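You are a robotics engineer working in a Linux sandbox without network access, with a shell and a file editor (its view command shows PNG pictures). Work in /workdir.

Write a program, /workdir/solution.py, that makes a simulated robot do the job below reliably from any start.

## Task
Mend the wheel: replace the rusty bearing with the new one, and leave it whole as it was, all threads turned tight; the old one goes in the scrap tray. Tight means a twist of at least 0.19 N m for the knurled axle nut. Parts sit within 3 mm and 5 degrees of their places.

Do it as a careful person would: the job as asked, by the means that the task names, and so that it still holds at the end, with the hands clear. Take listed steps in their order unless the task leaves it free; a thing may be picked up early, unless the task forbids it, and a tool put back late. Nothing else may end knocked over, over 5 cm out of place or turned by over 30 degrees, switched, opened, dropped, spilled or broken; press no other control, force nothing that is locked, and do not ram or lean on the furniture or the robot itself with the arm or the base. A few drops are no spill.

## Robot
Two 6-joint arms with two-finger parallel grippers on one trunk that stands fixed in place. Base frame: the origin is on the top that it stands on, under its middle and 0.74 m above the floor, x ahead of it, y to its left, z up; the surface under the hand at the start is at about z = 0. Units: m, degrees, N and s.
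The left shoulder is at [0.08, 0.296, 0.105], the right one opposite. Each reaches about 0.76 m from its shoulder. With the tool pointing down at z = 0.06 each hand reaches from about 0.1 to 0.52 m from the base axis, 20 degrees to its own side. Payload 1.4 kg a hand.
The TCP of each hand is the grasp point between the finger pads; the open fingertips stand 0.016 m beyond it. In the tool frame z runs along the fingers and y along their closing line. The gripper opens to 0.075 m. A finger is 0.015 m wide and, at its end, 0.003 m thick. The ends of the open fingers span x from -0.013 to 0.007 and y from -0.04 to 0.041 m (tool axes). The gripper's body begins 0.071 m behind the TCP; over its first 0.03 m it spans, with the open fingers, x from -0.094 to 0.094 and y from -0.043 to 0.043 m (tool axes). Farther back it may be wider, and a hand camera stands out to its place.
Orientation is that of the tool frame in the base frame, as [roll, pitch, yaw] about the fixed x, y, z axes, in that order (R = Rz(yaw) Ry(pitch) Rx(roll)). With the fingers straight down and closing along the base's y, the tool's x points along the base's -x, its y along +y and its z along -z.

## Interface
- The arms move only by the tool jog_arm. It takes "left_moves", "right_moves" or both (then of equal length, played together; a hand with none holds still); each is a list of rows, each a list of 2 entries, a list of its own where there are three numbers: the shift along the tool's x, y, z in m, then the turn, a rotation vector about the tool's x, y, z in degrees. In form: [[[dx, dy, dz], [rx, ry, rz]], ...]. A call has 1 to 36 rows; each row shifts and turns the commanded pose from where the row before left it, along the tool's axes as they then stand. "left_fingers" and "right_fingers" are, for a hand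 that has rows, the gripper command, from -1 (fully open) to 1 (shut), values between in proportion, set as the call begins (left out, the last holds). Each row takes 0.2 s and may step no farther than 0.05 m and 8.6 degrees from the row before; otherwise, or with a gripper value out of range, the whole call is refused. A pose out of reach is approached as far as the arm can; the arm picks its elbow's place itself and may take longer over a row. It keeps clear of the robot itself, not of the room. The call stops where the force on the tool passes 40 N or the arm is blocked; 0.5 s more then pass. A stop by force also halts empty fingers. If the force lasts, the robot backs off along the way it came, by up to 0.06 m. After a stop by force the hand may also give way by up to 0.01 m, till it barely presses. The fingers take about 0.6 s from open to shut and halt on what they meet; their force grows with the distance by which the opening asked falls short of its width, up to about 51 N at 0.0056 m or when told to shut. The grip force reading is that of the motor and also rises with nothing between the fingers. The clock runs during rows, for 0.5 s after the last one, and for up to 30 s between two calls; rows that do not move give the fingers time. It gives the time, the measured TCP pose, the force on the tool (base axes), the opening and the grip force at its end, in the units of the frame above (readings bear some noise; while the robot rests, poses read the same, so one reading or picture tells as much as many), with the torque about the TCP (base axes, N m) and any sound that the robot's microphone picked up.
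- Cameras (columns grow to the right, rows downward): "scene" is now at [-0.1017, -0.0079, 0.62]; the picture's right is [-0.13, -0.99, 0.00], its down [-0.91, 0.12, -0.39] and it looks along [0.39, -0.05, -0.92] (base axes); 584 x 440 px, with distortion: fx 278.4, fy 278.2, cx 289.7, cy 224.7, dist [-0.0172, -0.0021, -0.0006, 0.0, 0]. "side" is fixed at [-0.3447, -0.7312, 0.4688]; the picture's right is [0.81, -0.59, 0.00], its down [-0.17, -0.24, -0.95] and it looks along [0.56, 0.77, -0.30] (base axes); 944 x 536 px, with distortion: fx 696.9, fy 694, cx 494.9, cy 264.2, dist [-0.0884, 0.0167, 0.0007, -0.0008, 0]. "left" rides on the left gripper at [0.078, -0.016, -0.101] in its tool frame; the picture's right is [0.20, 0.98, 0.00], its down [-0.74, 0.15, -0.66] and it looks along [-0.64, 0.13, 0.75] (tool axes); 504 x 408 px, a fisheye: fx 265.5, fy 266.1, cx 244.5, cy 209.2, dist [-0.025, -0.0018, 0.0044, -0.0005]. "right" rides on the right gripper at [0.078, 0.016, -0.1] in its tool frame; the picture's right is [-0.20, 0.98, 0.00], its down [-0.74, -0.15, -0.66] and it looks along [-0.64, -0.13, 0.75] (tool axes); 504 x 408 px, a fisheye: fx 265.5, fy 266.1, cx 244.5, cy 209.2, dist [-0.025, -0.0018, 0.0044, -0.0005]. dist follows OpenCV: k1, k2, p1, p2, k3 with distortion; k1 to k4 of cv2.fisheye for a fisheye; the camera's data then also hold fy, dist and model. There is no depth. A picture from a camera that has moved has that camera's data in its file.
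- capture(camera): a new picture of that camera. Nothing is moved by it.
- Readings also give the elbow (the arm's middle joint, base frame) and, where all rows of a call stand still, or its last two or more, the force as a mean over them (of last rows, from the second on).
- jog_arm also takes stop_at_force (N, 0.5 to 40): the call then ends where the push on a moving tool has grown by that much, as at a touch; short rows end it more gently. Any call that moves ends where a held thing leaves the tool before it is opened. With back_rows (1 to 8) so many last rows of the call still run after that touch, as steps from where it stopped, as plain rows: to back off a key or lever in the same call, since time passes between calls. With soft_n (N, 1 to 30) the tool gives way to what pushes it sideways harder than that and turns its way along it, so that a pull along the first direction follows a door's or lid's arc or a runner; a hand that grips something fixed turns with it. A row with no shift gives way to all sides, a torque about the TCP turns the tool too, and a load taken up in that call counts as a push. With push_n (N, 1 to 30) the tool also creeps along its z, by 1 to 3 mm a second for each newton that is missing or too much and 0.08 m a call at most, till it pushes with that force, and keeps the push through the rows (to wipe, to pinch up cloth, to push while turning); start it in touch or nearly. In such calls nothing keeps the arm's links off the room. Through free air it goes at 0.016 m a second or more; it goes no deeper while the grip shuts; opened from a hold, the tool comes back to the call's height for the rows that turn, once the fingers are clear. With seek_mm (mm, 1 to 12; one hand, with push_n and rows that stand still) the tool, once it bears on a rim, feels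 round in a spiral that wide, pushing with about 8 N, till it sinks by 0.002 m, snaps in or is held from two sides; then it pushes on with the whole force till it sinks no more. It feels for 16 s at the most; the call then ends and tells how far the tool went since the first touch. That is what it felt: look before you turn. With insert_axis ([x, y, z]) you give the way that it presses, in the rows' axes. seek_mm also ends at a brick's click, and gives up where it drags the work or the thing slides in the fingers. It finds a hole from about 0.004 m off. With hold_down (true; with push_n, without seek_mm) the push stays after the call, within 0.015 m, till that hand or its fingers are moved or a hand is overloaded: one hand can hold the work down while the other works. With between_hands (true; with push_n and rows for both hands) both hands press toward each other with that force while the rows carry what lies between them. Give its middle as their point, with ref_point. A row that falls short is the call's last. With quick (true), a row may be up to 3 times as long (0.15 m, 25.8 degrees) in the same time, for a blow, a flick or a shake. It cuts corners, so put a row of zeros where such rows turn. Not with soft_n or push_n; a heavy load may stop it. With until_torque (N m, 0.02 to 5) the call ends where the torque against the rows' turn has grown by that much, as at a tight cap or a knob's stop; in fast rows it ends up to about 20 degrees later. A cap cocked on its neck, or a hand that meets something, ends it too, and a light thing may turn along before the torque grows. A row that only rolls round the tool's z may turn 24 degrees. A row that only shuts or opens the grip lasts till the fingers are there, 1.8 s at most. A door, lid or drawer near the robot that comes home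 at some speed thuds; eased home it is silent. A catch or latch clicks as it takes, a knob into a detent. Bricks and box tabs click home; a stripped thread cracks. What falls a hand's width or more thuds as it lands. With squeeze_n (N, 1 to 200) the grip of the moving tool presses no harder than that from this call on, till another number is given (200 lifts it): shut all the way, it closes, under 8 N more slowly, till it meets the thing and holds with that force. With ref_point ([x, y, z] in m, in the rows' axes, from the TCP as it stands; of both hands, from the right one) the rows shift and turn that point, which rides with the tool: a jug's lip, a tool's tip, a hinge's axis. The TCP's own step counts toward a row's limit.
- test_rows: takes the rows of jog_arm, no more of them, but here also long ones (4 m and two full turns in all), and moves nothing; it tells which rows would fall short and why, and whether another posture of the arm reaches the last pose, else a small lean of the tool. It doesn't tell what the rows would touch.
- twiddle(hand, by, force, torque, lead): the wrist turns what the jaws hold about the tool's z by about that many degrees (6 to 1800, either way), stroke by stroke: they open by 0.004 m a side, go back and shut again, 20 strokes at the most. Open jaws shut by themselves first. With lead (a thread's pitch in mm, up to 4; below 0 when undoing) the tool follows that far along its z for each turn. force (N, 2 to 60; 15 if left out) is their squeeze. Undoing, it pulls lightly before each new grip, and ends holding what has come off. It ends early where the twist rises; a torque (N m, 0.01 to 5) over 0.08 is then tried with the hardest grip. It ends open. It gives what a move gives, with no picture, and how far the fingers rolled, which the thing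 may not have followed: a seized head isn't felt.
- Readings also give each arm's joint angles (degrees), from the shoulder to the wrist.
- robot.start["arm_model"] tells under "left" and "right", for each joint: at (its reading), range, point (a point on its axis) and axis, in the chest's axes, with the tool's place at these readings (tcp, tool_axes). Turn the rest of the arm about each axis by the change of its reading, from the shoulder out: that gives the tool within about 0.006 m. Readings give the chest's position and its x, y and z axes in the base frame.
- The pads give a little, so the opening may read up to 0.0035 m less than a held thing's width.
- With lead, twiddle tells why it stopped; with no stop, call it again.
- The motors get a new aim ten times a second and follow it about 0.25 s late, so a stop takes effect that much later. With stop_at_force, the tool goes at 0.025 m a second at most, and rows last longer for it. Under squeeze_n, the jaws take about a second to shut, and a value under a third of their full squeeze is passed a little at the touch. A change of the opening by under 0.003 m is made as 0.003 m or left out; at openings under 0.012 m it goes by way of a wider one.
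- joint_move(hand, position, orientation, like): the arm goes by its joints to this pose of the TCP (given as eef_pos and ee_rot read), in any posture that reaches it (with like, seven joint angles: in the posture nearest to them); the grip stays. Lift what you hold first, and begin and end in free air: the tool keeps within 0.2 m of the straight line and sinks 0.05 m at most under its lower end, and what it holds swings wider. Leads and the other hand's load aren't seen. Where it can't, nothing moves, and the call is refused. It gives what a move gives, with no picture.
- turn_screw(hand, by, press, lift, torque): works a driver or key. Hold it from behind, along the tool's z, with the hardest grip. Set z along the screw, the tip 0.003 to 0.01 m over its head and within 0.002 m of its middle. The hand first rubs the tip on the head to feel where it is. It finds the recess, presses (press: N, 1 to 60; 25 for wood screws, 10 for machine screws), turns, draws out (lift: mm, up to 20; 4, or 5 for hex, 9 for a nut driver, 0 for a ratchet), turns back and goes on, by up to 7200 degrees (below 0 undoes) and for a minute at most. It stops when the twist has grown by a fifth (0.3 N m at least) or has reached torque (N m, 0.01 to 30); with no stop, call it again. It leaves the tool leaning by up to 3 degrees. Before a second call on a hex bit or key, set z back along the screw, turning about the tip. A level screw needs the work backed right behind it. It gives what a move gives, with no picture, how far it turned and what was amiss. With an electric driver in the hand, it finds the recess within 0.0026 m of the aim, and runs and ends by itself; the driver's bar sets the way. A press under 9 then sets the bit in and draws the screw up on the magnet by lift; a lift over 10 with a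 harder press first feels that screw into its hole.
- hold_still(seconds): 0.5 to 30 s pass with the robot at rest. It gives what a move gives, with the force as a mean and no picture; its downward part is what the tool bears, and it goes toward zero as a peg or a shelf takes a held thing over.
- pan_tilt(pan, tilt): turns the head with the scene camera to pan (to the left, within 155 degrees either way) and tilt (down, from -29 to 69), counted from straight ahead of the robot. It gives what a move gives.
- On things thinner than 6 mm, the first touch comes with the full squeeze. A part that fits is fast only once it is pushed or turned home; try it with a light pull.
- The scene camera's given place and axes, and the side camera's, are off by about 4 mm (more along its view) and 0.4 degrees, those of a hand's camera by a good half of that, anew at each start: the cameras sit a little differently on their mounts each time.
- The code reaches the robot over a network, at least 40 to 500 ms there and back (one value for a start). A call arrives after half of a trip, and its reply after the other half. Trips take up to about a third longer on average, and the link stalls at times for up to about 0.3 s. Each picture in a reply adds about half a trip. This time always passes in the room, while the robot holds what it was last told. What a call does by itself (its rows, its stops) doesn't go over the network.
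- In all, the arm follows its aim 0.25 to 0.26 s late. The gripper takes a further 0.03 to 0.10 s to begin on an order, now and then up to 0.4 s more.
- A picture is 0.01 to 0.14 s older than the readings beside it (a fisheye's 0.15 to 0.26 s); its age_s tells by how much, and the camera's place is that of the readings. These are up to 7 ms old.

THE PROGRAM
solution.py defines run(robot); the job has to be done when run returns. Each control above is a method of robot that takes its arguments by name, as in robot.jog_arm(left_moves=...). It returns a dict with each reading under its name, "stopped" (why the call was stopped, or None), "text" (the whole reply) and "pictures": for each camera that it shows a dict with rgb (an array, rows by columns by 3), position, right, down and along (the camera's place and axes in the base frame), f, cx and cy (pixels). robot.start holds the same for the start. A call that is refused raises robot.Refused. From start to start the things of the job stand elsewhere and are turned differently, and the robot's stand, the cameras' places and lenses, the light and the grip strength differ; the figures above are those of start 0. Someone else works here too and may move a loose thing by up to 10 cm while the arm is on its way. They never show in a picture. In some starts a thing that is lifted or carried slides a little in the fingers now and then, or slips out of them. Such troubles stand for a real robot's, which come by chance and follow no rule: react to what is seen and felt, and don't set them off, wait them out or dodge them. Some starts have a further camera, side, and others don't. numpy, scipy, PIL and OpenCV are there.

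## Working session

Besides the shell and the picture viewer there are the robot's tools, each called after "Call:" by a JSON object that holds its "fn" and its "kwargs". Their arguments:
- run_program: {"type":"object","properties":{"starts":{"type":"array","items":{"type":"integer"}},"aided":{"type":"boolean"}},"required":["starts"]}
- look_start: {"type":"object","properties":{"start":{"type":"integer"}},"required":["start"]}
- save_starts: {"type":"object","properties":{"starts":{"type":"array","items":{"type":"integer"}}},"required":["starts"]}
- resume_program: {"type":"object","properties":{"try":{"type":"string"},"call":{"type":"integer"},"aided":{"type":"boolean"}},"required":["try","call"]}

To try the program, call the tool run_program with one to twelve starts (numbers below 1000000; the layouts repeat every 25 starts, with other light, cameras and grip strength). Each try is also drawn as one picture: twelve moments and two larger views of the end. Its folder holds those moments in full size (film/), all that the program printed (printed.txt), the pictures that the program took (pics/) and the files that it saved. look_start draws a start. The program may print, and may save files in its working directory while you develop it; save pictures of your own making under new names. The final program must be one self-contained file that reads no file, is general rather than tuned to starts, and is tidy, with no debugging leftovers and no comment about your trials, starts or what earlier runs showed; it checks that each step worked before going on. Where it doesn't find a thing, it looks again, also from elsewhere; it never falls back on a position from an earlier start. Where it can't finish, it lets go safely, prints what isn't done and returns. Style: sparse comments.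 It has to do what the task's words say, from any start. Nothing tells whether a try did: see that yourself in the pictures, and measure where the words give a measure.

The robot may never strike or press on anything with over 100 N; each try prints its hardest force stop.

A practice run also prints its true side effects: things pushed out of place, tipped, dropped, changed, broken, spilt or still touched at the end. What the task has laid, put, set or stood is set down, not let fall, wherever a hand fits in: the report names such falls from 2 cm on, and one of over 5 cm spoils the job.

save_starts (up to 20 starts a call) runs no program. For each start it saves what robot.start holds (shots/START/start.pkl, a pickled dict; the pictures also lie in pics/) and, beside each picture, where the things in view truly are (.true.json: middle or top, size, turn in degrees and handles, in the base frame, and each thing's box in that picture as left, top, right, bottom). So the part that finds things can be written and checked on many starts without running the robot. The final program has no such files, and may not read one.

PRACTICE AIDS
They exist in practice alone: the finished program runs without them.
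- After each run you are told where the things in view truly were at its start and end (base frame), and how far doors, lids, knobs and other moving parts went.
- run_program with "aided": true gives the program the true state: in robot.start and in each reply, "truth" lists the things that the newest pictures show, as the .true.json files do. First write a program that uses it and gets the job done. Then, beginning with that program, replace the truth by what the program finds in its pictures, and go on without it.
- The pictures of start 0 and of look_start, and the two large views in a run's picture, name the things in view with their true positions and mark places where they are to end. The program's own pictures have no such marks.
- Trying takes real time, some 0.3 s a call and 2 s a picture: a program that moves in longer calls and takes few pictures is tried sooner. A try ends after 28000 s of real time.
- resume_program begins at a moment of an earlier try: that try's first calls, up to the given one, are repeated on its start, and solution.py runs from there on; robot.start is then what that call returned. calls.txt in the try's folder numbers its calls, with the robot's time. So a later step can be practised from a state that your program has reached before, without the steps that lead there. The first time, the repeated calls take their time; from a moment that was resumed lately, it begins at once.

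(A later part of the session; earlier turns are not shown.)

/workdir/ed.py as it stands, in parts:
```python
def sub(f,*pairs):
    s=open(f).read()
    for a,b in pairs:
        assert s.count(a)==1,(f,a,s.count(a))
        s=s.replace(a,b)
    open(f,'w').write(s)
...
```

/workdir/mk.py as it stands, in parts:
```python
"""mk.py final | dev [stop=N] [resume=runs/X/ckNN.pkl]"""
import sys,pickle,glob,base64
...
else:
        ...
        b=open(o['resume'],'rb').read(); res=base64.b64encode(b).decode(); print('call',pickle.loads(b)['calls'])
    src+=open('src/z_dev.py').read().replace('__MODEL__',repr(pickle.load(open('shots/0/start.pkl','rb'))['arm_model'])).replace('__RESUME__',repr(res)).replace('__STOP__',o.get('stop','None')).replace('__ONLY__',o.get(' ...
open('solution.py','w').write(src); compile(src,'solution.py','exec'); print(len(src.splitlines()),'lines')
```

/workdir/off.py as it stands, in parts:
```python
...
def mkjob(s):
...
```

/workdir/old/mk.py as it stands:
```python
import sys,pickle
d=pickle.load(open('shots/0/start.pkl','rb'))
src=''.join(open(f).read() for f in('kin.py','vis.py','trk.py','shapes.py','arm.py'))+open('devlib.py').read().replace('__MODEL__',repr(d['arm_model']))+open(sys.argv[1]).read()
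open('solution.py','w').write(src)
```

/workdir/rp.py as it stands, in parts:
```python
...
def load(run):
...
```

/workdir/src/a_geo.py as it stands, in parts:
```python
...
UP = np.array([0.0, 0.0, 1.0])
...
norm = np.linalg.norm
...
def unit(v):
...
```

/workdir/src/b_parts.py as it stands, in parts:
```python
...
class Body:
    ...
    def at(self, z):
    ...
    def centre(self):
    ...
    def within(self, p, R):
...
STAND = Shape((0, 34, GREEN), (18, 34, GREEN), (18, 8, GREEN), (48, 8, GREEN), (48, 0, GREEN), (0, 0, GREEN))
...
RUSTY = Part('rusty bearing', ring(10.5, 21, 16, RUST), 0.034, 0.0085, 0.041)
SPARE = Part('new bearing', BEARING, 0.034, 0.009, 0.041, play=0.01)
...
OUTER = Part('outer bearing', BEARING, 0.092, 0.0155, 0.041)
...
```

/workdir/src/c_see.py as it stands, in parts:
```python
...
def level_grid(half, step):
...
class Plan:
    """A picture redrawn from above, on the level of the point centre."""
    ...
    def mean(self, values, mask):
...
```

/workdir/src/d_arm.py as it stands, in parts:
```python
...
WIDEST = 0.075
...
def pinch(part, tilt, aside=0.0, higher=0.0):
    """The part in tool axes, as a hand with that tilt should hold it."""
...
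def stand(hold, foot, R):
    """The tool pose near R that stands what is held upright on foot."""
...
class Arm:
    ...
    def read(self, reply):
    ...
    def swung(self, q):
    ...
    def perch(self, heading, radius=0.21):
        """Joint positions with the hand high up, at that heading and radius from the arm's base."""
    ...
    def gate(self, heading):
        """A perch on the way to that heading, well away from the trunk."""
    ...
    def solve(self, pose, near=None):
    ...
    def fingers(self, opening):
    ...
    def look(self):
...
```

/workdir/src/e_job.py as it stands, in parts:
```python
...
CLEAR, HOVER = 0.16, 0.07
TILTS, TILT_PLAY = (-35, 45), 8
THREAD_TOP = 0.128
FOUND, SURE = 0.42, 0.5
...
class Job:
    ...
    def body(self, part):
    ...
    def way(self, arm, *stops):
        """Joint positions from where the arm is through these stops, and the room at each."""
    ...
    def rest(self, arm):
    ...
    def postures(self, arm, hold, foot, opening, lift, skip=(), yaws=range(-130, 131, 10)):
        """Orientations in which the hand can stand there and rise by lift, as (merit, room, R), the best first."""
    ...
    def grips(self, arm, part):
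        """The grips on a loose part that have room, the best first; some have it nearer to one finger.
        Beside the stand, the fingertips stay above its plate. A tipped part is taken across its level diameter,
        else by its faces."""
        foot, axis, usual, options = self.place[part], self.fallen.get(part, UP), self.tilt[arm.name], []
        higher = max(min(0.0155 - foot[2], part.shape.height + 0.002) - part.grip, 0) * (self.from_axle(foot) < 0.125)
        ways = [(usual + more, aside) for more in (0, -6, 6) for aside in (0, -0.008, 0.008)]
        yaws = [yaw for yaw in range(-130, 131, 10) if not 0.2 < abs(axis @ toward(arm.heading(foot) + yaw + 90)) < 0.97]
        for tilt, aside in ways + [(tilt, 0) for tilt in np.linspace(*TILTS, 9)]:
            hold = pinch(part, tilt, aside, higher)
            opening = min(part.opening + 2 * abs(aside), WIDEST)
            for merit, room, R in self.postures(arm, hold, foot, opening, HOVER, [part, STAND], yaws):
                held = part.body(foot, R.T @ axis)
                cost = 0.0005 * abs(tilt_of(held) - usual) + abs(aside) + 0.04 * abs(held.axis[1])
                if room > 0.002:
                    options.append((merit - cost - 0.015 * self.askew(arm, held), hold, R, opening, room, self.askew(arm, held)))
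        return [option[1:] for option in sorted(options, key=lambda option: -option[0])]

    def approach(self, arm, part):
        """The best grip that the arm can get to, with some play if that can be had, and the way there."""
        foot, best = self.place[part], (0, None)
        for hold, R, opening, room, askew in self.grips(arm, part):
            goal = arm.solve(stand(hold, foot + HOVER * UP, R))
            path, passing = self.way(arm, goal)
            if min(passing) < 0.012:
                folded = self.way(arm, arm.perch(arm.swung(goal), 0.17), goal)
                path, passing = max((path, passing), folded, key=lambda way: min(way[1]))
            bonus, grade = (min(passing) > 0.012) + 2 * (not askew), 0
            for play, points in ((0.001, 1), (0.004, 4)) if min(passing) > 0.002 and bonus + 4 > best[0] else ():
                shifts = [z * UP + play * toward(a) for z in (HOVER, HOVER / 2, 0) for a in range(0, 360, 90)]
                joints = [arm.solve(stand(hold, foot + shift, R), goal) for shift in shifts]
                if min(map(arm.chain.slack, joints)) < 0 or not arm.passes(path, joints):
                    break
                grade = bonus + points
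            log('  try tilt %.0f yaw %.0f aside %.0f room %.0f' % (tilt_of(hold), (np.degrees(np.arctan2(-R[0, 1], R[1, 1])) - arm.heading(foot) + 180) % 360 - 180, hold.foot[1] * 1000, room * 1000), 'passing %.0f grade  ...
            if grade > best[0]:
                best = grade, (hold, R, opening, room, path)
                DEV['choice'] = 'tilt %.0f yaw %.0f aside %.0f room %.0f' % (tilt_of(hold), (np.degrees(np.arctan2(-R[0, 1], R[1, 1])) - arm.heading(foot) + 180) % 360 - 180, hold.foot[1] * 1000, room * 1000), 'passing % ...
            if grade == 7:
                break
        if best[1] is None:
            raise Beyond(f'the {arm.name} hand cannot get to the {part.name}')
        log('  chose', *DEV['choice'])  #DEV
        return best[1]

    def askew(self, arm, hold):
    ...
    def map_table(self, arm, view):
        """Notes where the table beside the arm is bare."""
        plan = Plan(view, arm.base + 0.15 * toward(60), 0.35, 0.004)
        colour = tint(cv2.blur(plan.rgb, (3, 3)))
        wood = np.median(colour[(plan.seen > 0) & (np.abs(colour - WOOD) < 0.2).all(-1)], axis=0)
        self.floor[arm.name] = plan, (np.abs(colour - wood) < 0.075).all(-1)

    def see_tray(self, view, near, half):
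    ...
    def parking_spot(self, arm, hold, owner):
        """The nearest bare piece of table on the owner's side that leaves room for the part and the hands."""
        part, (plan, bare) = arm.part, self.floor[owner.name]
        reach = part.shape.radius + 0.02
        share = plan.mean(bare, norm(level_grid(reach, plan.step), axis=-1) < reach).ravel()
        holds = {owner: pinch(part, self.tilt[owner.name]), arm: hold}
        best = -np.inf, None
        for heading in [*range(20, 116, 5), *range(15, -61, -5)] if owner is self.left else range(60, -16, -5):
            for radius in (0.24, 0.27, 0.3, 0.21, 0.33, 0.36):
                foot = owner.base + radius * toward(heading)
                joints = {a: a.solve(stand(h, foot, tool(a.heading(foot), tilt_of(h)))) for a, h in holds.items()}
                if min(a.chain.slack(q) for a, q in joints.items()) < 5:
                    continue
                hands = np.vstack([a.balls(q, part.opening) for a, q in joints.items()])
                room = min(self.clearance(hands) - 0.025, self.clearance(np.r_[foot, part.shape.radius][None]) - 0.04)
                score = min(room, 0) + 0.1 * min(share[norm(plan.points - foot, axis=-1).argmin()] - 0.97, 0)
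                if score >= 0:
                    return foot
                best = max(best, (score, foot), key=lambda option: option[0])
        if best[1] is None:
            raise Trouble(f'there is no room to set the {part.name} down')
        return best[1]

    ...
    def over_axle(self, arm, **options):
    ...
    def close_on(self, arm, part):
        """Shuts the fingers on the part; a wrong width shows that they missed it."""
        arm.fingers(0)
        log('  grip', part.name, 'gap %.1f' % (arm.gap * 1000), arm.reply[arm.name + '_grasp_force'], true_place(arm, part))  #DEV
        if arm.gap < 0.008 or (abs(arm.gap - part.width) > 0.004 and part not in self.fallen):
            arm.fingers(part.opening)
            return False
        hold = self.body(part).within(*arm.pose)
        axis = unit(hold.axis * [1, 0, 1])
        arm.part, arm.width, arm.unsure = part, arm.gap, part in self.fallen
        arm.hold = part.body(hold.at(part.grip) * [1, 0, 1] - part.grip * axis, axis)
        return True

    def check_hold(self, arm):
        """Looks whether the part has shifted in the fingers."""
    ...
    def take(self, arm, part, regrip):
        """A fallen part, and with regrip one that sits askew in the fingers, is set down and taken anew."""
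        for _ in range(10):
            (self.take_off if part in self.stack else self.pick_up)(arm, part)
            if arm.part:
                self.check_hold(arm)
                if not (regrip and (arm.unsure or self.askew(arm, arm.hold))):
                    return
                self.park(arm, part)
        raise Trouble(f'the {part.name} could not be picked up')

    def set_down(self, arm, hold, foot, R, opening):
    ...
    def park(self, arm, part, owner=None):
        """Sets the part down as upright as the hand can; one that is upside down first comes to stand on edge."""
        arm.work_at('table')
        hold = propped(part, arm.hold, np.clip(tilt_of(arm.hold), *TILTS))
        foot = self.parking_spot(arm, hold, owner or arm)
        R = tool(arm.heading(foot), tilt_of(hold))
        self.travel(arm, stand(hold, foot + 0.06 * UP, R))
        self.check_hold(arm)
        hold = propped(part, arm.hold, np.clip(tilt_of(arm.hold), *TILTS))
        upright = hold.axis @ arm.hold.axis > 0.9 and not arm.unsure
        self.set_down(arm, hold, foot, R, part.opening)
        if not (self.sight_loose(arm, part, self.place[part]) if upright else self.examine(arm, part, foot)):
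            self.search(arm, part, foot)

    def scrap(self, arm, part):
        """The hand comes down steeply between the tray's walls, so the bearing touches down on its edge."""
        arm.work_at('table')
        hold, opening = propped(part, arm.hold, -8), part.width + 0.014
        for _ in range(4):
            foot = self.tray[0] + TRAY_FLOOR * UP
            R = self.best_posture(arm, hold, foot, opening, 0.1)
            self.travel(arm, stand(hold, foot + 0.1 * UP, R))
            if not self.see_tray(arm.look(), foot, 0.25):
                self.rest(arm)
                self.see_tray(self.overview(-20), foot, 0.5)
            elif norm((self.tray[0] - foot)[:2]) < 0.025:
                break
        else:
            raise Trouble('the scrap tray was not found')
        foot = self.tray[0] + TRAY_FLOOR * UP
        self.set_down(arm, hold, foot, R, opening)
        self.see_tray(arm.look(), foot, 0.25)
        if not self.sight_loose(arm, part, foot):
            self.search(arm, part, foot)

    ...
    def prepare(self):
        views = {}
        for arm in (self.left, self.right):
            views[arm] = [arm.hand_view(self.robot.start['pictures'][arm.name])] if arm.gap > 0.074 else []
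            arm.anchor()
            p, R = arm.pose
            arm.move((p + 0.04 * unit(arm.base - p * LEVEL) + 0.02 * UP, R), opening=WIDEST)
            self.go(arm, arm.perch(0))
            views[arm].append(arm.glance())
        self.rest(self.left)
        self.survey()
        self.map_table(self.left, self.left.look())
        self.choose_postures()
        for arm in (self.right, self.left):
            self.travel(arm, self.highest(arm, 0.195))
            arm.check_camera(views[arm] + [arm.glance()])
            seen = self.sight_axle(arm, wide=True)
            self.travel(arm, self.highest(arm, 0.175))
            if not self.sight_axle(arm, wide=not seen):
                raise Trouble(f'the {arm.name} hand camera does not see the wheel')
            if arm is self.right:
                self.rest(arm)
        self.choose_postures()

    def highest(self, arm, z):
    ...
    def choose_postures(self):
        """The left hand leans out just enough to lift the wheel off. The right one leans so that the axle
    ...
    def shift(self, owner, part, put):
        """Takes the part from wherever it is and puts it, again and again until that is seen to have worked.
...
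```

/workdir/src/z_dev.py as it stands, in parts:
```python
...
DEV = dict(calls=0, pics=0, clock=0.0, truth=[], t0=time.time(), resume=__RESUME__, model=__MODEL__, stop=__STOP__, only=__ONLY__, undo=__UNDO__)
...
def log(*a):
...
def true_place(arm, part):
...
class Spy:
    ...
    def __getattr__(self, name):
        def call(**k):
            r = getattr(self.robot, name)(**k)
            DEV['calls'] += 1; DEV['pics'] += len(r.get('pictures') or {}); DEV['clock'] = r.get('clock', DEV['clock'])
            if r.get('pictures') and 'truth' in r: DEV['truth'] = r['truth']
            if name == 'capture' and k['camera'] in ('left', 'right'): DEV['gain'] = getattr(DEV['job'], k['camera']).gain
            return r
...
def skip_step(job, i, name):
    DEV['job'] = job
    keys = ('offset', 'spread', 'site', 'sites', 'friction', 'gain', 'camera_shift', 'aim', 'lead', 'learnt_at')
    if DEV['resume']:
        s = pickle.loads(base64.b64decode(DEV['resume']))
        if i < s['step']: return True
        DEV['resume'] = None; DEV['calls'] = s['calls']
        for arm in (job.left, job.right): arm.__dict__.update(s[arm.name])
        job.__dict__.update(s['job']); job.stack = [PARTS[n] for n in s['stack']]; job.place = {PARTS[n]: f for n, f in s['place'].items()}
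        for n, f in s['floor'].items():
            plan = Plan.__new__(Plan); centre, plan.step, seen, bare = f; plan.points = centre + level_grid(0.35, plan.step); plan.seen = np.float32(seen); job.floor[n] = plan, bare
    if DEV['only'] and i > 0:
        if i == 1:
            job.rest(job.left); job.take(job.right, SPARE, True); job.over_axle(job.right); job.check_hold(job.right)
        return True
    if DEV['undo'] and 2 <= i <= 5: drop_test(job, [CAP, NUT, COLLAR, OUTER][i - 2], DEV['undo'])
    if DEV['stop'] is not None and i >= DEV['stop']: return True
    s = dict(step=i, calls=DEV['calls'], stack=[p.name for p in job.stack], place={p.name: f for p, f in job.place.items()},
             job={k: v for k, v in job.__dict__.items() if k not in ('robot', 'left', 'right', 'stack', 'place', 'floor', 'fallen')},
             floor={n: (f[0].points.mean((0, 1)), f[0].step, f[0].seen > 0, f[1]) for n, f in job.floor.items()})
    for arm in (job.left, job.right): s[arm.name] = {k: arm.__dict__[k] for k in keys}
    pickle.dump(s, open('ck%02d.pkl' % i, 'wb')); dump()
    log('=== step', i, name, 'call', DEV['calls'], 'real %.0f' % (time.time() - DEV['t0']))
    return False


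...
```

View /workdir/m.png

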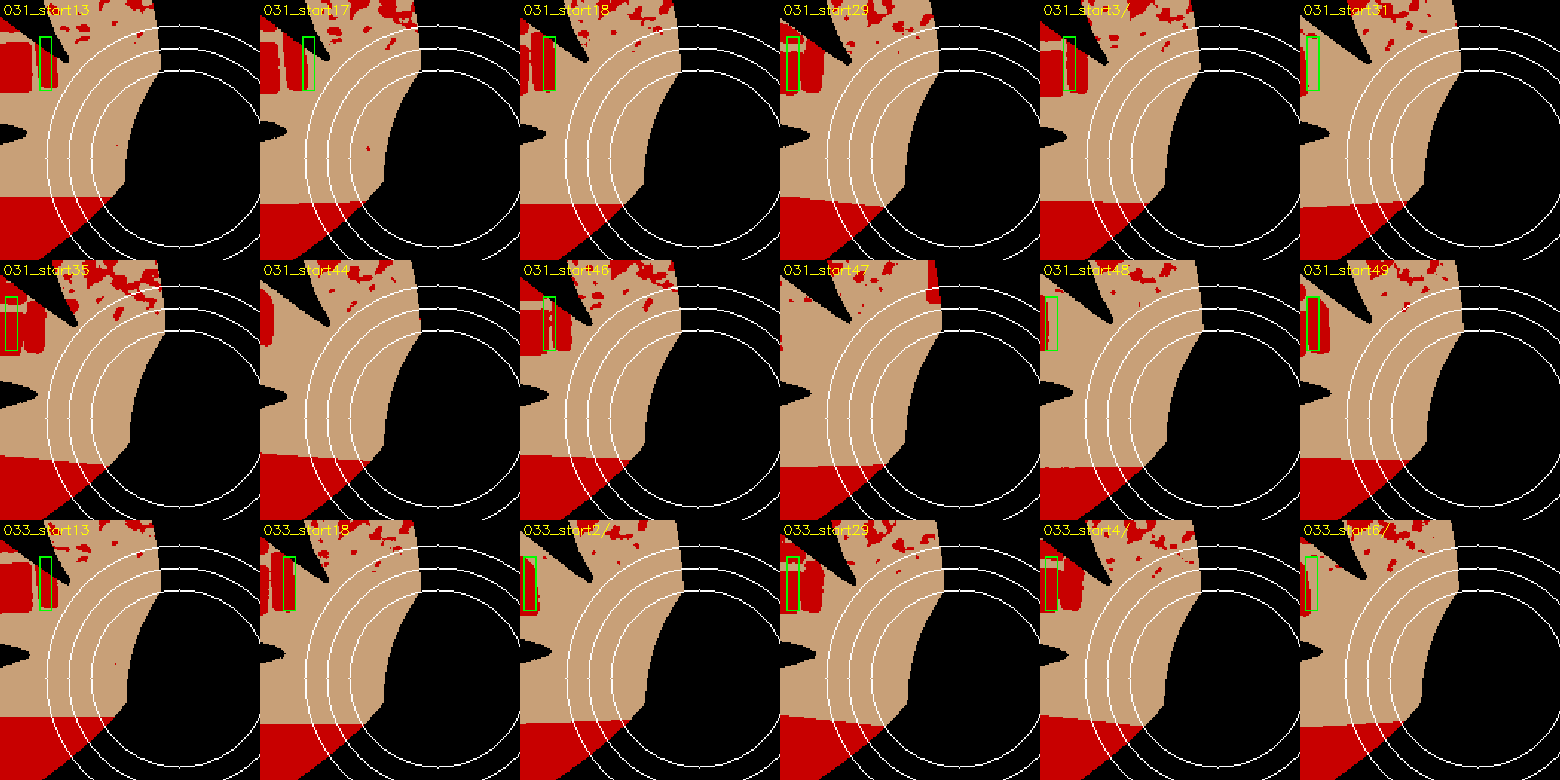

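```bash
cd /workdir && cp -r src old/src_ctx5 && cat ed.py && python3 - <<'E'
from ed import *
f='src/e_job.py'
sub(f,
('''        """Notes where the table beside the arm is bare."""
''','''        """Notes how far the table beside the arm is bare around each point."""
'''),
('''        self.floor[arm.name] = plan, (np.abs(colour - wood) < 0.075).all(-1)
''','''        taken = cv2.morphologyEx(np.uint8((np.abs(colour - wood) > 0.075).any(-1) * plan.seen), cv2.MORPH_OPEN, np.ones((5, 5)))
        self.floor[arm.name] = plan.points, cv2.distanceTransform(1 - taken, cv2.DIST_L2, 5) * plan.step * plan.seen
'''),
('''        part, (plan, bare) = arm.part, self.floor[owner.name]
        reach = part.shape.radius + 0.02
        share = plan.mean(bare, norm(level_grid(reach, plan.step), axis=-1) < reach).ravel()
''','''        part, (points, bare) = arm.part, self.floor[owner.name]
'''),
('''                score = min(room, 0) + 0.1 * min(share[norm(plan.points - foot, axis=-1).argmin()] - 0.97, 0)
''','''                margin = bare.flat[norm(points - foot, axis=-1).argmin()] - part.shape.radius - 0.045
                score = min(room, 0) + 0.5 * min(margin, 0)
'''),
('''        self.map_table(self.left, self.left.look())
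        self.choose_postures()
''','''        self.choose_postures()
'''),
('''            if arm is self.right:
                self.rest(arm)
        self.choose_postures()
''','''            self.rest(arm)
        self.map_table(self.left, self.left.look())
        self.choose_postures()
'''),
('''        """The grips on a loose part that have room, the best first; some have it nearer to one finger.
        Beside the stand, the fingertips stay above its plate. A tipped part is taken across its level diameter,
        else by its faces."""
''','''        """The grips on a loose part that have room, the best first; some have it nearer to one finger, or that finger
        in its bore. Beside the stand, the fingertips stay above its plate. A tipped part is taken across its level
        diameter, else by its faces."""
'''),
('''        yaws = [yaw for yaw in range(-130, 131, 10) if not 0.2''','''        ways += [(tilt, 0) for tilt in np.linspace(*TILTS, 9)]
        if part in (RUSTY, SPARE, OUTER) and part not in self.fallen:
            ways += [(tilt, aside) for tilt in (-20, -10) for aside in (-HOOK, HOOK)]
        yaws = [yaw for yaw in range(-130, 131, 10) if not 0.2'''),
('''        for tilt, aside in ways + [(tilt, 0) for tilt in np.linspace(*TILTS, 9)]:
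            hold = pinch(part, tilt, aside, higher)
            opening = min(part.opening + 2 * abs(aside), WIDEST)
''','''        for tilt, aside in ways:
            hooked = abs(aside) == HOOK
            hold = pinch(part, tilt, aside, max(higher, hooked * (0.014 - part.grip)))
            opening = 2 * HOOK - 0.004 if hooked else min(part.opening + 2 * abs(aside), WIDEST)
'''),
('''                if room > 0.002:
                    options.append((merit - cost - 0.015 * self.askew(arm, held), hold, R, opening, room, self.askew(arm, held)))
''','''                askew = hooked or self.askew(arm, held)
                if room > 0.002:
                    options.append((merit - cost - 0.015 * askew, hold, R, opening, room, askew))
'''),
('''        arm.fingers(0)
        log('  grip',''','''        opening, hold = arm.gap, self.body(part).within(*arm.pose)
        hooked = np.sign(hold.centre[1]) * (abs(hold.centre[1]) > part.shape.radius)
        unsure = hooked or part in self.fallen
        arm.fingers(0)
        log('  grip','''),
('''        if arm.gap < 0.008 or (abs(arm.gap - part.width) > 0.004 and part not in self.fallen):
            arm.fingers(part.opening)
            return False
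        hold = self.body(part).within(*arm.pose)
        axis = unit(hold.axis * [1, 0, 1])
        arm.part, arm.width, arm.unsure = part, arm.gap, part in self.fallen
        arm.hold = part.body(hold.at(part.grip) * [1, 0, 1] - part.grip * axis, axis)
''','''        if arm.gap < 0.008 or (abs(arm.gap - part.width) > 0.004 and not unsure):
            arm.fingers(opening)
            return False
        hold = self.body(part).within(*arm.pose)
        axis, aside = unit(hold.axis * [1, 0, 1]), hooked * (part.shape.radius - arm.gap / 2)
        arm.part, arm.width, arm.unsure = part, arm.gap, unsure
        arm.hold = part.body(hold.at(part.grip) * [1, 0, 1] + [0, aside, 0] - part.grip * axis, axis)
'''),
('''        self.set_down(arm, hold, foot, R, part.opening)
''','''        self.set_down(arm, hold, foot, R, min(part.opening - part.width + arm.width, WIDEST))
'''),
('''TILTS, TILT_PLAY = (-35, 45), 8
''','''TILTS, TILT_PLAY, HOOK = (-35, 45), 8, 0.028
'''))
f='src/z_dev.py'
sub(f,
('''        for n, f in s['floor'].items():
            plan = Plan.__new__(Plan); centre, plan.step, seen, bare = f; plan.points = centre + level_grid(0.35, plan.step); plan.seen = np.float32(seen); job.floor[n] = plan, bare
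''','''        for n, (centre, bare) in s['floor'].items(): job.floor[n] = centre + level_grid(0.35, 0.004), bare / 1000
'''),
('''floor={n: (f[0].points.mean((0, 1)), f[0].step, f[0].seen > 0, f[1]) for n, f in job.floor.items()})''','''floor={n: (f[0].mean((0, 1)), np.uint8(np.minimum(f[1] * 1000, 255))) for n, f in job.floor.items()})'''),
('''job.rest(job.left); job.take(job.right, SPARE, True); job.over_axle(job.right); job.check_hold(job.right)''','''job.shift(job.right, SPARE, lambda arm, part: (job.over_axle(arm), job.check_hold(arm), log('HOLDING', true_place(arm, part)), setattr(job, 'done', lambda *a: True)))'''))
E
python3 mk.py dev only=1
```

```text
def sub(f,*pairs):
    s=open(f).read()
    for a,b in pairs:
        assert s.count(a)==1,(f,a,s.count(a))
        s=s.replace(a,b)
    open(f,'w').write(s)
def between(f,a,b,new):
    s=open(f).read(); i=s.index(a); j=s.index(b,i); open(f,'w').write(s[:i]+new+s[j:])
1736 lines
```

Call:
{"fn": "run_program", "kwargs": {"starts": [18,43,68,17], "aided": true}}

```text
start 18: the program ran to its end; ended at 45 s after 34 calls; force stops 0; side effects: none; picture: runs/037_start18/film.png
truly, at the start (base frame, m): bearing middle [0.004, -0.213, 0.008], turned 171.0 degrees; sack truck wheel middle [0.165, 0.0, 0.071], turned -90.0 degrees; bearing middle [0.165, 0.0, 0.1], turned -90.0 degrees; spacer collar middle [0.165, 0.0, 0.113], turned -90.0 degrees; knurled axle nut middle [0.165, 0.0, 0.127], turned -90.0 degrees; hub cap middle [0.165, 0.0, 0.144], turned -90.0 degrees; scrap tray inside top [0.26, -0.27, 0.004], turned -90.0 degrees; scrap tray middle [0.26, -0.27, 0.018], turned -90.0 degrees; leaflet middle [0.367, 0.088, 0.133], turned -91.0 degrees; bolt keep middle [0.315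, 0.7, 0.012], turned -86.0 degrees; deadbolt middle [0.665, -0.06, 0.01], turned -11.0 degrees; door key middle [0.429, 0.785, 0.042], turned -90.0 degrees
truly, at the end (base frame, m): bearing middle [0.004, -0.213, 0.008], turned 171.0 degrees; sack truck wheel middle [0.165, 0.0, 0.071], turned -90.0 degrees; bearing middle [0.165, 0.0, 0.1], turned -90.0 degrees; spacer collar middle [0.165, 0.0, 0.113], turned -90.0 degrees; knurled axle nut middle [0.165, 0.0, 0.127], turned -90.0 degrees; hub cap middle [0.165, 0.0, 0.144], turned -90.0 degrees; scrap tray inside top [0.26, -0.27, 0.004], turned -90.0 degrees; scrap tray middle [0.26, -0.27, 0.018], turned -90.0 degrees; bolt keep middle [0.315, 0.7, 0.012], turned -86.0 degrees; leaflet middle [0.367, 0.088, 0.133], turned -91.0 degrees; door key middle [0.429, 0.785, 0.042], turned -90.0 degrees; lock cover middle [0.305, 0.84, 0.007], turned -90.0 degrees
The wheel is mended.

start 43: the program ran to its end; ended at 58 s after 34 calls; force stops 0; side effects: none; picture: runs/037_start43/film.png
truly, at the start (base frame, m): bearing middle [0.004, -0.213, 0.008], turned 171.0 degrees; sack truck wheel middle [0.165, 0.0, 0.071], turned -90.0 degrees; bearing middle [0.165, 0.0, 0.1], turned -90.0 degrees; spacer collar middle [0.165, 0.0, 0.113], turned -90.0 degrees; knurled axle nut middle [0.165, 0.0, 0.127], turned -90.0 degrees; hub cap middle [0.165, 0.0, 0.144], turned -90.0 degrees; scrap tray inside top [0.26, -0.27, 0.004], turned -90.0 degrees; scrap tray middle [0.26, -0.27, 0.018], turned -90.0 degrees; leaflet middle [0.367, 0.089, 0.133], turned -91.0 degrees; bolt keep middle [0.315, 0.7, 0.012], turned -86.0 degrees; deadbolt middle [0.665, -0.06, 0.01], turned -11.0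 degrees; door key middle [0.429, 0.785, 0.042], turned -90.0 degrees
truly, at the end (base frame, m): bearing middle [0.004, -0.213, 0.008], turned 171.0 degrees; sack truck wheel middle [0.165, 0.0, 0.071], turned -90.0 degrees; bearing middle [0.165, 0.0, 0.1], turned -90.0 degrees; spacer collar middle [0.165, 0.0, 0.113], turned -90.0 degrees; knurled axle nut middle [0.165, 0.0, 0.127], turned -90.0 degrees; hub cap middle [0.165, 0.0, 0.144], turned -90.0 degrees; scrap tray inside top [0.26, -0.27, 0.004], turned -90.0 degrees; scrap tray middle [0.26, -0.27, 0.018], turned -90.0 degrees; bolt keep middle [0.315, 0.7, 0.012], turned -86.0 degrees; leaflet middle [0.367, 0.089, 0.133], turned -91.0 degrees; door key middle [0.429, 0.785, 0.042], turned -90.0 degrees; lock cover middle [0.305, 0.84, 0.007], turned -90.0 degrees
The wheel is mended.

start 68: the simulator could not run this start; take another

start 17: the program ran to its end; ended at 92 s after 57 calls; force stops 0; side effects: inner bearing is still touched; picture: runs/037_start17/film.png
truly, at the start (base frame, m): bearing middle [-0.003, -0.113, 0.008], turned -132.0 degrees; sack truck wheel middle [0.165, -0.05, 0.071], turned -90.0 degrees; bearing middle [0.165, -0.05, 0.1], turned -90.0 degrees; spacer collar middle [0.165, -0.05, 0.113], turned -90.0 degrees; knurled axle nut middle [0.165, -0.05, 0.127], turned -90.0 degrees; hub cap middle [0.165, -0.05, 0.144], turned -90.0 degrees; scrap tray inside top [0.26, -0.32, 0.004], turned -90.0 degrees; scrap tray middle [0.26, -0.32, 0.018], turned -90.0 degrees; leaflet middle [0.447, -0.079, 0.133], turned -85.0 degrees; bolt keep middle [0.315, 0.65, 0.012], turned -86.0 degrees; way bar (green end pushed in: it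 drives in; red: o middle [0.514, 0.713, 0.108], slid to 0.005 (shut -0.005, open 0.005); electric cross screwdriver middle [0.519, 0.713, 0.159], turned -90.0 degrees; deadbolt middle [0.665, -0.11, 0.01], turned -11.0 degrees; electric cross screwdriver shaft middle [0.52, 0.713, 0.055], turned to -0.0 degrees (shut 0.0, open 360.0); door key middle [0.429, 0.735, 0.042], turned -90.0 degrees
truly, at the end (base frame, m): bearing middle [0.164, -0.051, 0.166], turned -28.0 degrees; sack truck wheel middle [0.165, -0.05, 0.071], turned -90.0 degrees; bearing middle [0.165, -0.05, 0.1], turned -90.0 degrees; spacer collar middle [0.165, -0.05, 0.113], turned -90.0 degrees; knurled axle nut middle [0.165, -0.05, 0.127], turned -90.0 degrees; hub cap middle [0.165, -0.05, 0.144], turned -90.0 degrees; scrap tray inside top [0.26, -0.32, 0.004], turned -90.0 degrees; leaflet middle [0.447, -0.079, 0.133], turned -85.0 degrees; bolt keep middle [0.315, 0.65, 0.012], turned -86.0 degrees; scrap tray middle [0.26, -0.32, 0.018], turned -90.0 degrees; door key middle [0.429, 0.735, 0.042], turned -90.0 degrees; lock cover middle [0.305, 0.79, 0.007], turned -90.0 degrees; electric cross screwdriver middle [0.519, 0.713, 0.159], turned -90.0 degrees; way bar (green end pushed in: it drives in; red: o middle [0.514, 0.713, 0.108], slid to 0.005 (shut -0.005, open 0.005); square spindle middle [0.425, 0.78, 0.033], turned -90.0 degrees
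truly, parts that move: way bar (green end pushed in: it drives in; red: o slides from -5 (shut) to 5 (open) mm: 5 at the start, 5 to 5 on the way, 5 at the end; electric cross screwdriver shaft turns from 0 (shut) to 360 (open) degrees: -0 at the start, -0 to -0 on the way, -0 at the end
The wheel is mended.
```

```bash
cd /workdir && python3 - <<'E'
from ed import *
sub('src/z_dev.py',
('''job.shift(job.right, SPARE, lambda arm, part: (job.over_axle(arm), job.check_hold(arm), log('HOLDING', true_place(arm, part)), setattr(job, 'done', lambda *a: True)))''',
'''job.done = lambda *a: False
            job.put_on = lambda arm, part: (job.over_axle(arm), job.check_hold(arm), log('HOLDING', true_place(arm, part)), setattr(job, 'done', lambda *a: True))
            job.shift(job.right, SPARE, job.put_on)'''))
E
python3 mk.py dev only=1
```

```text
1738 lines
```

Call:
{"fn": "run_program", "kwargs": {"starts": [18,43], "aided": true}}

```text
start 18: the program ran to its end; ended at 277 s after 882 calls; force stops 0; side effects: none; picture: runs/038_start18/film.png
truly, at the start (base frame, m): bearing middle [0.004, -0.213, 0.008], turned 171.0 degrees; sack truck wheel middle [0.165, 0.0, 0.071], turned -90.0 degrees; bearing middle [0.165, 0.0, 0.1], turned -90.0 degrees; spacer collar middle [0.165, 0.0, 0.113], turned -90.0 degrees; knurled axle nut middle [0.165, 0.0, 0.127], turned -90.0 degrees; hub cap middle [0.165, 0.0, 0.144], turned -90.0 degrees; scrap tray inside top [0.26, -0.27, 0.004], turned -90.0 degrees; scrap tray middle [0.26, -0.27, 0.018], turned -90.0 degrees; leaflet middle [0.367, 0.088, 0.133], turned -91.0 degrees; bolt keep middle [0.315, 0.7, 0.012], turned -86.0 degrees; deadbolt middle [0.665, -0.06, 0.01], turned -11.0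 degrees; door key middle [0.429, 0.785, 0.042], turned -90.0 degrees
truly, at the end (base frame, m): bearing middle [0.004, -0.213, 0.008], turned 171.0 degrees; sack truck wheel middle [0.165, 0.0, 0.071], turned -90.0 degrees; bearing middle [0.165, 0.0, 0.1], turned -90.0 degrees; spacer collar middle [0.165, 0.0, 0.113], turned -90.0 degrees; knurled axle nut middle [0.165, 0.0, 0.127], turned -90.0 degrees; hub cap middle [0.165, 0.0, 0.144], turned -90.0 degrees; scrap tray inside top [0.26, -0.27, 0.004], turned -90.0 degrees; scrap tray middle [0.26, -0.27, 0.018], turned -90.0 degrees; leaflet middle [0.367, 0.088, 0.133], turned -91.0 degrees; lock cover middle [0.305, 0.84, 0.007], turned -90.0 degrees
600, in run
    if skip_step(job, i, name): continue  #DEV
       ~~~~~~~~~^^^^^^^^^^^^^^
  File "solution.py", line 1712, in skip_step
    job.shift(job.right, SPARE, job.put_on)
    ~~~~~~~~~^^^^^^^^^^^^^^^^^^^^^^^^^^^^^^
  File "solution.py", line 1563, in shift
    raise Trouble(f'the {part.name} could not be put in its place')
<run_path>.Trouble: the new bearing could not be put in its place

start 43: the program ran to its end; ended at 462 s after 673 calls; force stops 0; side effects: none; picture: runs/038_start43/film.png
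truly, at the start (base frame, m): bearing middle [0.004, -0.213, 0.008], turned 171.0 degrees; sack truck wheel middle [0.165, 0.0, 0.071], turned -90.0 degrees; bearing middle [0.165, 0.0, 0.1], turned -90.0 degrees; spacer collar middle [0.165, 0.0, 0.113], turned -90.0 degrees; knurled axle nut middle [0.165, 0.0, 0.127], turned -90.0 degrees; hub cap middle [0.165, 0.0, 0.144], turned -90.0 degrees; scrap tray inside top [0.26, -0.27, 0.004], turned -90.0 degrees; scrap tray middle [0.26, -0.27, 0.018], turned -90.0 degrees; leaflet middle [0.367, 0.089, 0.133], turned -91.0 degrees; bolt keep middle [0.315, 0.7, 0.012], turned -86.0 degrees; deadbolt middle [0.665, -0.06, 0.01], turned -11.0 degrees; door key middle [0.429, 0.785, 0.042], turned -90.0 degrees
truly, at the end (base frame, m): bearing middle [0.004, -0.213, 0.008], turned 171.0 degrees; sack truck wheel middle [0.165, 0.0, 0.071], turned -90.0 degrees; bearing middle [0.165, 0.0, 0.1], turned -90.0 degrees; spacer collar middle [0.165, 0.0, 0.113], turned -90.0 degrees; knurled axle nut middle [0.165, 0.0, 0.127], turned -90.0 degrees; hub cap middle [0.165, 0.0, 0.144], turned -90.0 degrees; scrap tray inside top [0.26, -0.27, 0.004], turned -90.0 degrees; scrap tray middle [0.26, -0.27, 0.018], turned -90.0 degrees; bolt keep middle [0.315, 0.7, 0.012], turned -86.0 degrees; leaflet middle [0.367, 0.089, 0.133], turned -91.0 degrees; door key middle [0.429, 0.785, 0.042], turned -90.0 degrees; lock cover middle [0.305, 0.84, 0.007], turned -90.0 degrees
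600, in run
    if skip_step(job, i, name): continue  #DEV
       ~~~~~~~~~^^^^^^^^^^^^^^
  File "solution.py", line 1712, in skip_step
    job.shift(job.right, SPARE, job.put_on)
    ~~~~~~~~~^^^^^^^^^^^^^^^^^^^^^^^^^^^^^^
  File "solution.py", line 1563, in shift
    raise Trouble(f'the {part.name} could not be put in its place')
<run_path>.Trouble: the new bearing could not be put in its place
```

```bash
cd /workdir && for s in 18 43; do grep -v "  try\|route" runs/038_start$s/log.txt | tail -n +12 | cut -c1-150 | head -50; echo; done
```

```text
new bearing: the right hand cannot get to the new bearing
  73   chose tilt -10 yaw -110 aside 28 room 6 passing 20 grade 5
  89   fit new bearing q=0.93 [-5.5 -0.8  5.4] [-0.1  0.4] pic 11
  91   fit new bearing q=0.80 [-0.9 -0.4  1.4] [-0.8  0.3] pic 12
  92   !! left hand out of reach, approached as far as the arm can: row 3 (row 3: the arm would meet the robot's body; short by 0.012 m and 1.0 degree
new bearing: the left arm fell short
new bearing: the left hand cannot get to the new bearing
new bearing: the right hand cannot get to the new bearing
new bearing: the left hand cannot get to the new bearing
new bearing: the right hand cannot get to the new bearing
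new bearing: the left hand cannot get to the new bearing
new bearing: the right hand cannot get to the new bearing
new bearing: the left hand cannot get to the new bearing
new bearing: the right hand cannot get to the new bearing
Traceback (most recent call last):
  File "solution.py", line 1732, in run
    _run(Spy(robot))
    ~~~~^^^^^^^^^^^^
  File "solution.py", line 1600, in run
    if skip_step(job, i, name): continue  #DEV
       ~~~~~~~~~^^^^^^^^^^^^^^
  File "solution.py", line 1712, in skip_step
    job.shift(job.right, SPARE, job.put_on)
    ~~~~~~~~~^^^^^^^^^^^^^^^^^^^^^^^^^^^^^^
  File "solution.py", line 1563, in shift
    raise Trouble(f'the {part.name} could not be put in its place')
<run_path>.Trouble: the new bearing could not be put in its place


new bearing: the right hand cannot get to the new bearing
new bearing: the left hand cannot get to the new bearing
new bearing: the right hand cannot get to the new bearing
new bearing: the left hand cannot get to the new bearing
new bearing: the right hand cannot get to the new bearing
new bearing: the left hand cannot get to the new bearing
new bearing: the right hand cannot get to the new bearing
new bearing: the left hand cannot get to the new bearing
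new bearing: the right hand cannot get to the new bearing
new bearing: the left hand cannot get to the new bearing
Traceback (most recent call last):
  File "solution.py", line 1732, in run
    _run(Spy(robot))
    ~~~~^^^^^^^^^^^^
  File "solution.py", line 1600, in run
    if skip_step(job, i, name): continue  #DEV
       ~~~~~~~~~^^^^^^^^^^^^^^
  File "solution.py", line 1712, in skip_step
    job.shift(job.right, SPARE, job.put_on)
    ~~~~~~~~~^^^^^^^^^^^^^^^^^^^^^^^^^^^^^^
  File "solution.py", line 1563, in shift
    raise Trouble(f'the {part.name} could not be put in its place')
<run_path>.Trouble: the new bearing could not be put in its place
```

```bash
cd /workdir && for s in 18 43; do awk '/cannot get/{n++} n==0' runs/038_start$s/log.txt | grep "aside -\?28" | cut -c1-100 | head -20; echo; done; python3 - <<'E'
exec(open('/workdir/off.py').read().split("if __name__")[0])
import pickle
for s in (18,43):
    c=pickle.load(open(f'/workdir/runs/038_start{s}/ck00.pkl','rb'))
job=mkjob(18); job.pan=-89; foot=job.place[SPARE]; arm=job.right
for tilt in (-20,-10,0):
  for aside in (0.028,):
    hold=pinch(SPARE,tilt,aside,0.005); line='%4d '%tilt
    for yaw in range(30,131,10):
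        P=job.postures(arm,hold,foot,0.052,HOVER,[SPARE,STAND],[yaw])
        if P:
            goal=arm.solve(stand(hold,foot+HOVER*UP,P[0][2])); arm.q=arm.gate(123)
            line+=' %3.0f/%3.0f/%3.0f'%(P[0][1]*1000,min(job.way(arm,goal)[1])*1000,min(job.way(arm,arm.perch(arm.swung(goal),0.17),goal)[1])*1000)
        else: line+='           -'
    print(line)
E
```

```text
  50   try tilt -20 yaw 60 aside 28 room 34 passing 17 grade 0
  50   try tilt -20 yaw 70 aside 28 room 35 passing 23 grade 0
  50   try tilt -20 yaw 50 aside 28 room 28 passing 34 grade 0
  50   try tilt -20 yaw -80 aside -28 room 29 passing 20 grade 0
  50   try tilt -20 yaw 80 aside 28 room 31 passing 20 grade 0
  50   try tilt -20 yaw -90 aside -28 room 27 passing 16 grade 0
  50   try tilt -20 yaw 90 aside 28 room 27 passing 16 grade 0
  50   try tilt -20 yaw -100 aside -28 room 25 passing 13 grade 0
  50   try tilt -20 yaw 100 aside 28 room 25 passing 13 grade 0
  50   try tilt -20 yaw -110 aside -28 room 22 passing 11 grade 0
  50   try tilt -20 yaw 40 aside 28 room 21 passing 35 grade 0
  50   try tilt -10 yaw 60 aside 28 room 32 passing 23 grade 0
  50   try tilt -20 yaw 110 aside 28 room 22 passing 11 grade 0
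  50   try tilt -10 yaw 70 aside 28 room 29 passing 19 grade 0
  50   try tilt -10 yaw -80 aside -28 room 27 passing 16 grade 0
  50   try tilt -10 yaw 80 aside 28 room 27 passing 16 grade 0
  50   try tilt -10 yaw -90 aside -28 room 26 passing 15 grade 0
  50   try tilt -10 yaw 90 aside 28 room 26 passing 15 grade 0
  50   try tilt -10 yaw -100 aside -28 room 26 passing 15 grade 0
  50   try tilt -10 yaw 100 aside 28 room 26 passing 15 grade 0

  64   try tilt -20 yaw 50 aside 28 room 26 passing 15 grade 0
  64   try tilt -20 yaw 60 aside 28 room 32 passing 21 grade 0
  64   try tilt -20 yaw 70 aside 28 room 32 passing 23 grade 0
  64   try tilt -20 yaw 80 aside 28 room 28 passing 18 grade 0
  64   try tilt -20 yaw -80 aside -28 room 25 passing 18 grade 0
  64   try tilt -20 yaw 90 aside 28 room 25 passing 14 grade 0
  64   try tilt -20 yaw -90 aside -28 room 25 passing 14 grade 0
  64   try tilt -20 yaw 100 aside 28 room 22 passing 11 grade 0
  64   try tilt -20 yaw -100 aside -28 room 22 passing 11 grade 0
  64   try tilt -10 yaw 60 aside 28 room 29 passing 21 grade 0
  64   try tilt -10 yaw 70 aside 28 room 27 passing 17 grade 0
  64   try tilt -10 yaw 80 aside 28 room 25 passing 14 grade 0
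  64   try tilt -10 yaw -80 aside -28 room 25 passing 14 grade 0
  64   try tilt -10 yaw -70 aside -28 room 24 passing 17 grade 0
  64   try tilt -10 yaw 90 aside 28 room 24 passing 12 grade 0
  64   try tilt -10 yaw -90 aside -28 room 24 passing 12 grade 0
  64   try tilt -20 yaw 40 aside 28 room 19 passing 32 grade 0
  64   try tilt -20 yaw -110 aside -28 room 19 passing 9 grade 0
  64   try tilt -10 yaw -60 aside -28 room 23 passing 21 grade 0
  64   try tilt -10 yaw 100 aside 28 room 23 passing 13 grade 0

 -20   15/  2/ 37  22/  6/ 36  29/ 11/ 35  36/ 16/ 32  36/ 23/ 27  32/ 21/ 21  29/ 17/ 17  26/ 15/ 15  23/ 12/ 12           -           -
 -10    3/ 29/ 35  14/ 31/ 35  24/ 29/ 29  33/ 24/ 24  30/ 20/ 20  28/ 17/ 17  28/ 16/ 16  27/ 16/ 16  24/ 16/ 15  14/  6/  6   4/ -8/ -8
   0   -3/ 22/ 22  11/ 24/ 24  24/ 20/ 20  26/ 17/ 17  26/ 15/ 15  26/ 15/ 15  28/ 17/ 17  29/ 19/ 18  22/ 15/ 15  14/  3/  3   3/ -8/ -8
```

```bash
cd /workdir && python3 - <<'E'
from ed import *
sub('src/z_dev.py',
('''            if r.get('pictures') and 'truth' in r''','''            if name == 'test_rows': DEV['rows'] = '%d rows ' % len([*k.values()][0]) + r['text'].split(' (')[-1][:75]
            if r.get('pictures') and 'truth' in r'''))
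sub('src/e_job.py',
("""'passing %.0f grade %d' % (min(passing) * 1000, grade))  #DEV
            if grade > best""","""'passing %.0f grade %d' % (min(passing) * 1000, grade), DEV.pop('rows', '') if grade < 4 else '')  #DEV
            if grade > best"""),
("""        foot, best = self.place[part], (0, None)
""","""        foot, best = self.place[part], (0, None)
        log('  approach', foot * 1000, np.degrees(arm.offset), 'pan', self.pan)  #DEV
"""))
s=open('src/z_dev.py').read()
E
python3 mk.py dev only=1; sed -i 's/for _ in range(10):\n            try/XX/' solution.py; python3 - <<'E'
s=open('/workdir/solution.py').read()
a="        for _ in range(10):\n            try:"
assert a in s
open('/workdir/solution.py','w').write(s.replace(a,a.replace('10','1')))
E
```

```text
1740 lines
```

Call:
{"fn": "run_program", "kwargs": {"starts": [18], "aided": true}}

```text
start 18: the program ran to its end; ended at 67 s after 142 calls; force stops 0; side effects: none; picture: runs/039_start18/film.png
truly, at the start (base frame, m): bearing middle [0.004, -0.213, 0.008], turned 171.0 degrees; sack truck wheel middle [0.165, 0.0, 0.071], turned -90.0 degrees; bearing middle [0.165, 0.0, 0.1], turned -90.0 degrees; spacer collar middle [0.165, 0.0, 0.113], turned -90.0 degrees; knurled axle nut middle [0.165, 0.0, 0.127], turned -90.0 degrees; hub cap middle [0.165, 0.0, 0.144], turned -90.0 degrees; scrap tray inside top [0.26, -0.27, 0.004], turned -90.0 degrees; scrap tray middle [0.26, -0.27, 0.018], turned -90.0 degrees; leaflet middle [0.367, 0.088, 0.133], turned -91.0 degrees; bolt keep middle [0.315, 0.7, 0.012], turned -86.0 degrees; deadbolt middle [0.665, -0.06, 0.01], turned -11.0 degrees; door key middle [0.429, 0.785, 0.042], turned -90.0 degrees
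truly, at the end (base frame, m): bearing middle [0.004, -0.213, 0.008], turned 171.0 degrees; sack truck wheel middle [0.165, 0.0, 0.071], turned -90.0 degrees; bearing middle [0.165, 0.0, 0.1], turned -90.0 degrees; spacer collar middle [0.165, 0.0, 0.113], turned -90.0 degrees; knurled axle nut middle [0.165, 0.0, 0.127], turned -90.0 degrees; hub cap middle [0.165, 0.0, 0.144], turned -90.0 degrees; scrap tray inside top [0.26, -0.27, 0.004], turned -90.0 degrees; scrap tray middle [0.26, -0.27, 0.018], turned -90.0 degrees; bolt keep middle [0.315, 0.7, 0.012], turned -86.0 degrees; leaflet middle [0.367, 0.088, 0.133], turned -91.0 degrees; door key middle [0.429, 0.785, 0.042], turned -90.0 degrees; lock cover middle [0.305, 0.84, 0.007], turned -90.0 degrees
601, in run
    if skip_step(job, i, name): continue  #DEV
       ~~~~~~~~~^^^^^^^^^^^^^^
  File "solution.py", line 1714, in skip_step
    job.shift(job.right, SPARE, job.put_on)
    ~~~~~~~~~^^^^^^^^^^^^^^^^^^^^^^^^^^^^^^
  File "solution.py", line 1564, in shift
    raise Trouble(f'the {part.name} could not be put in its place')
<run_path>.Trouble: the new bearing could not be put in its place
```

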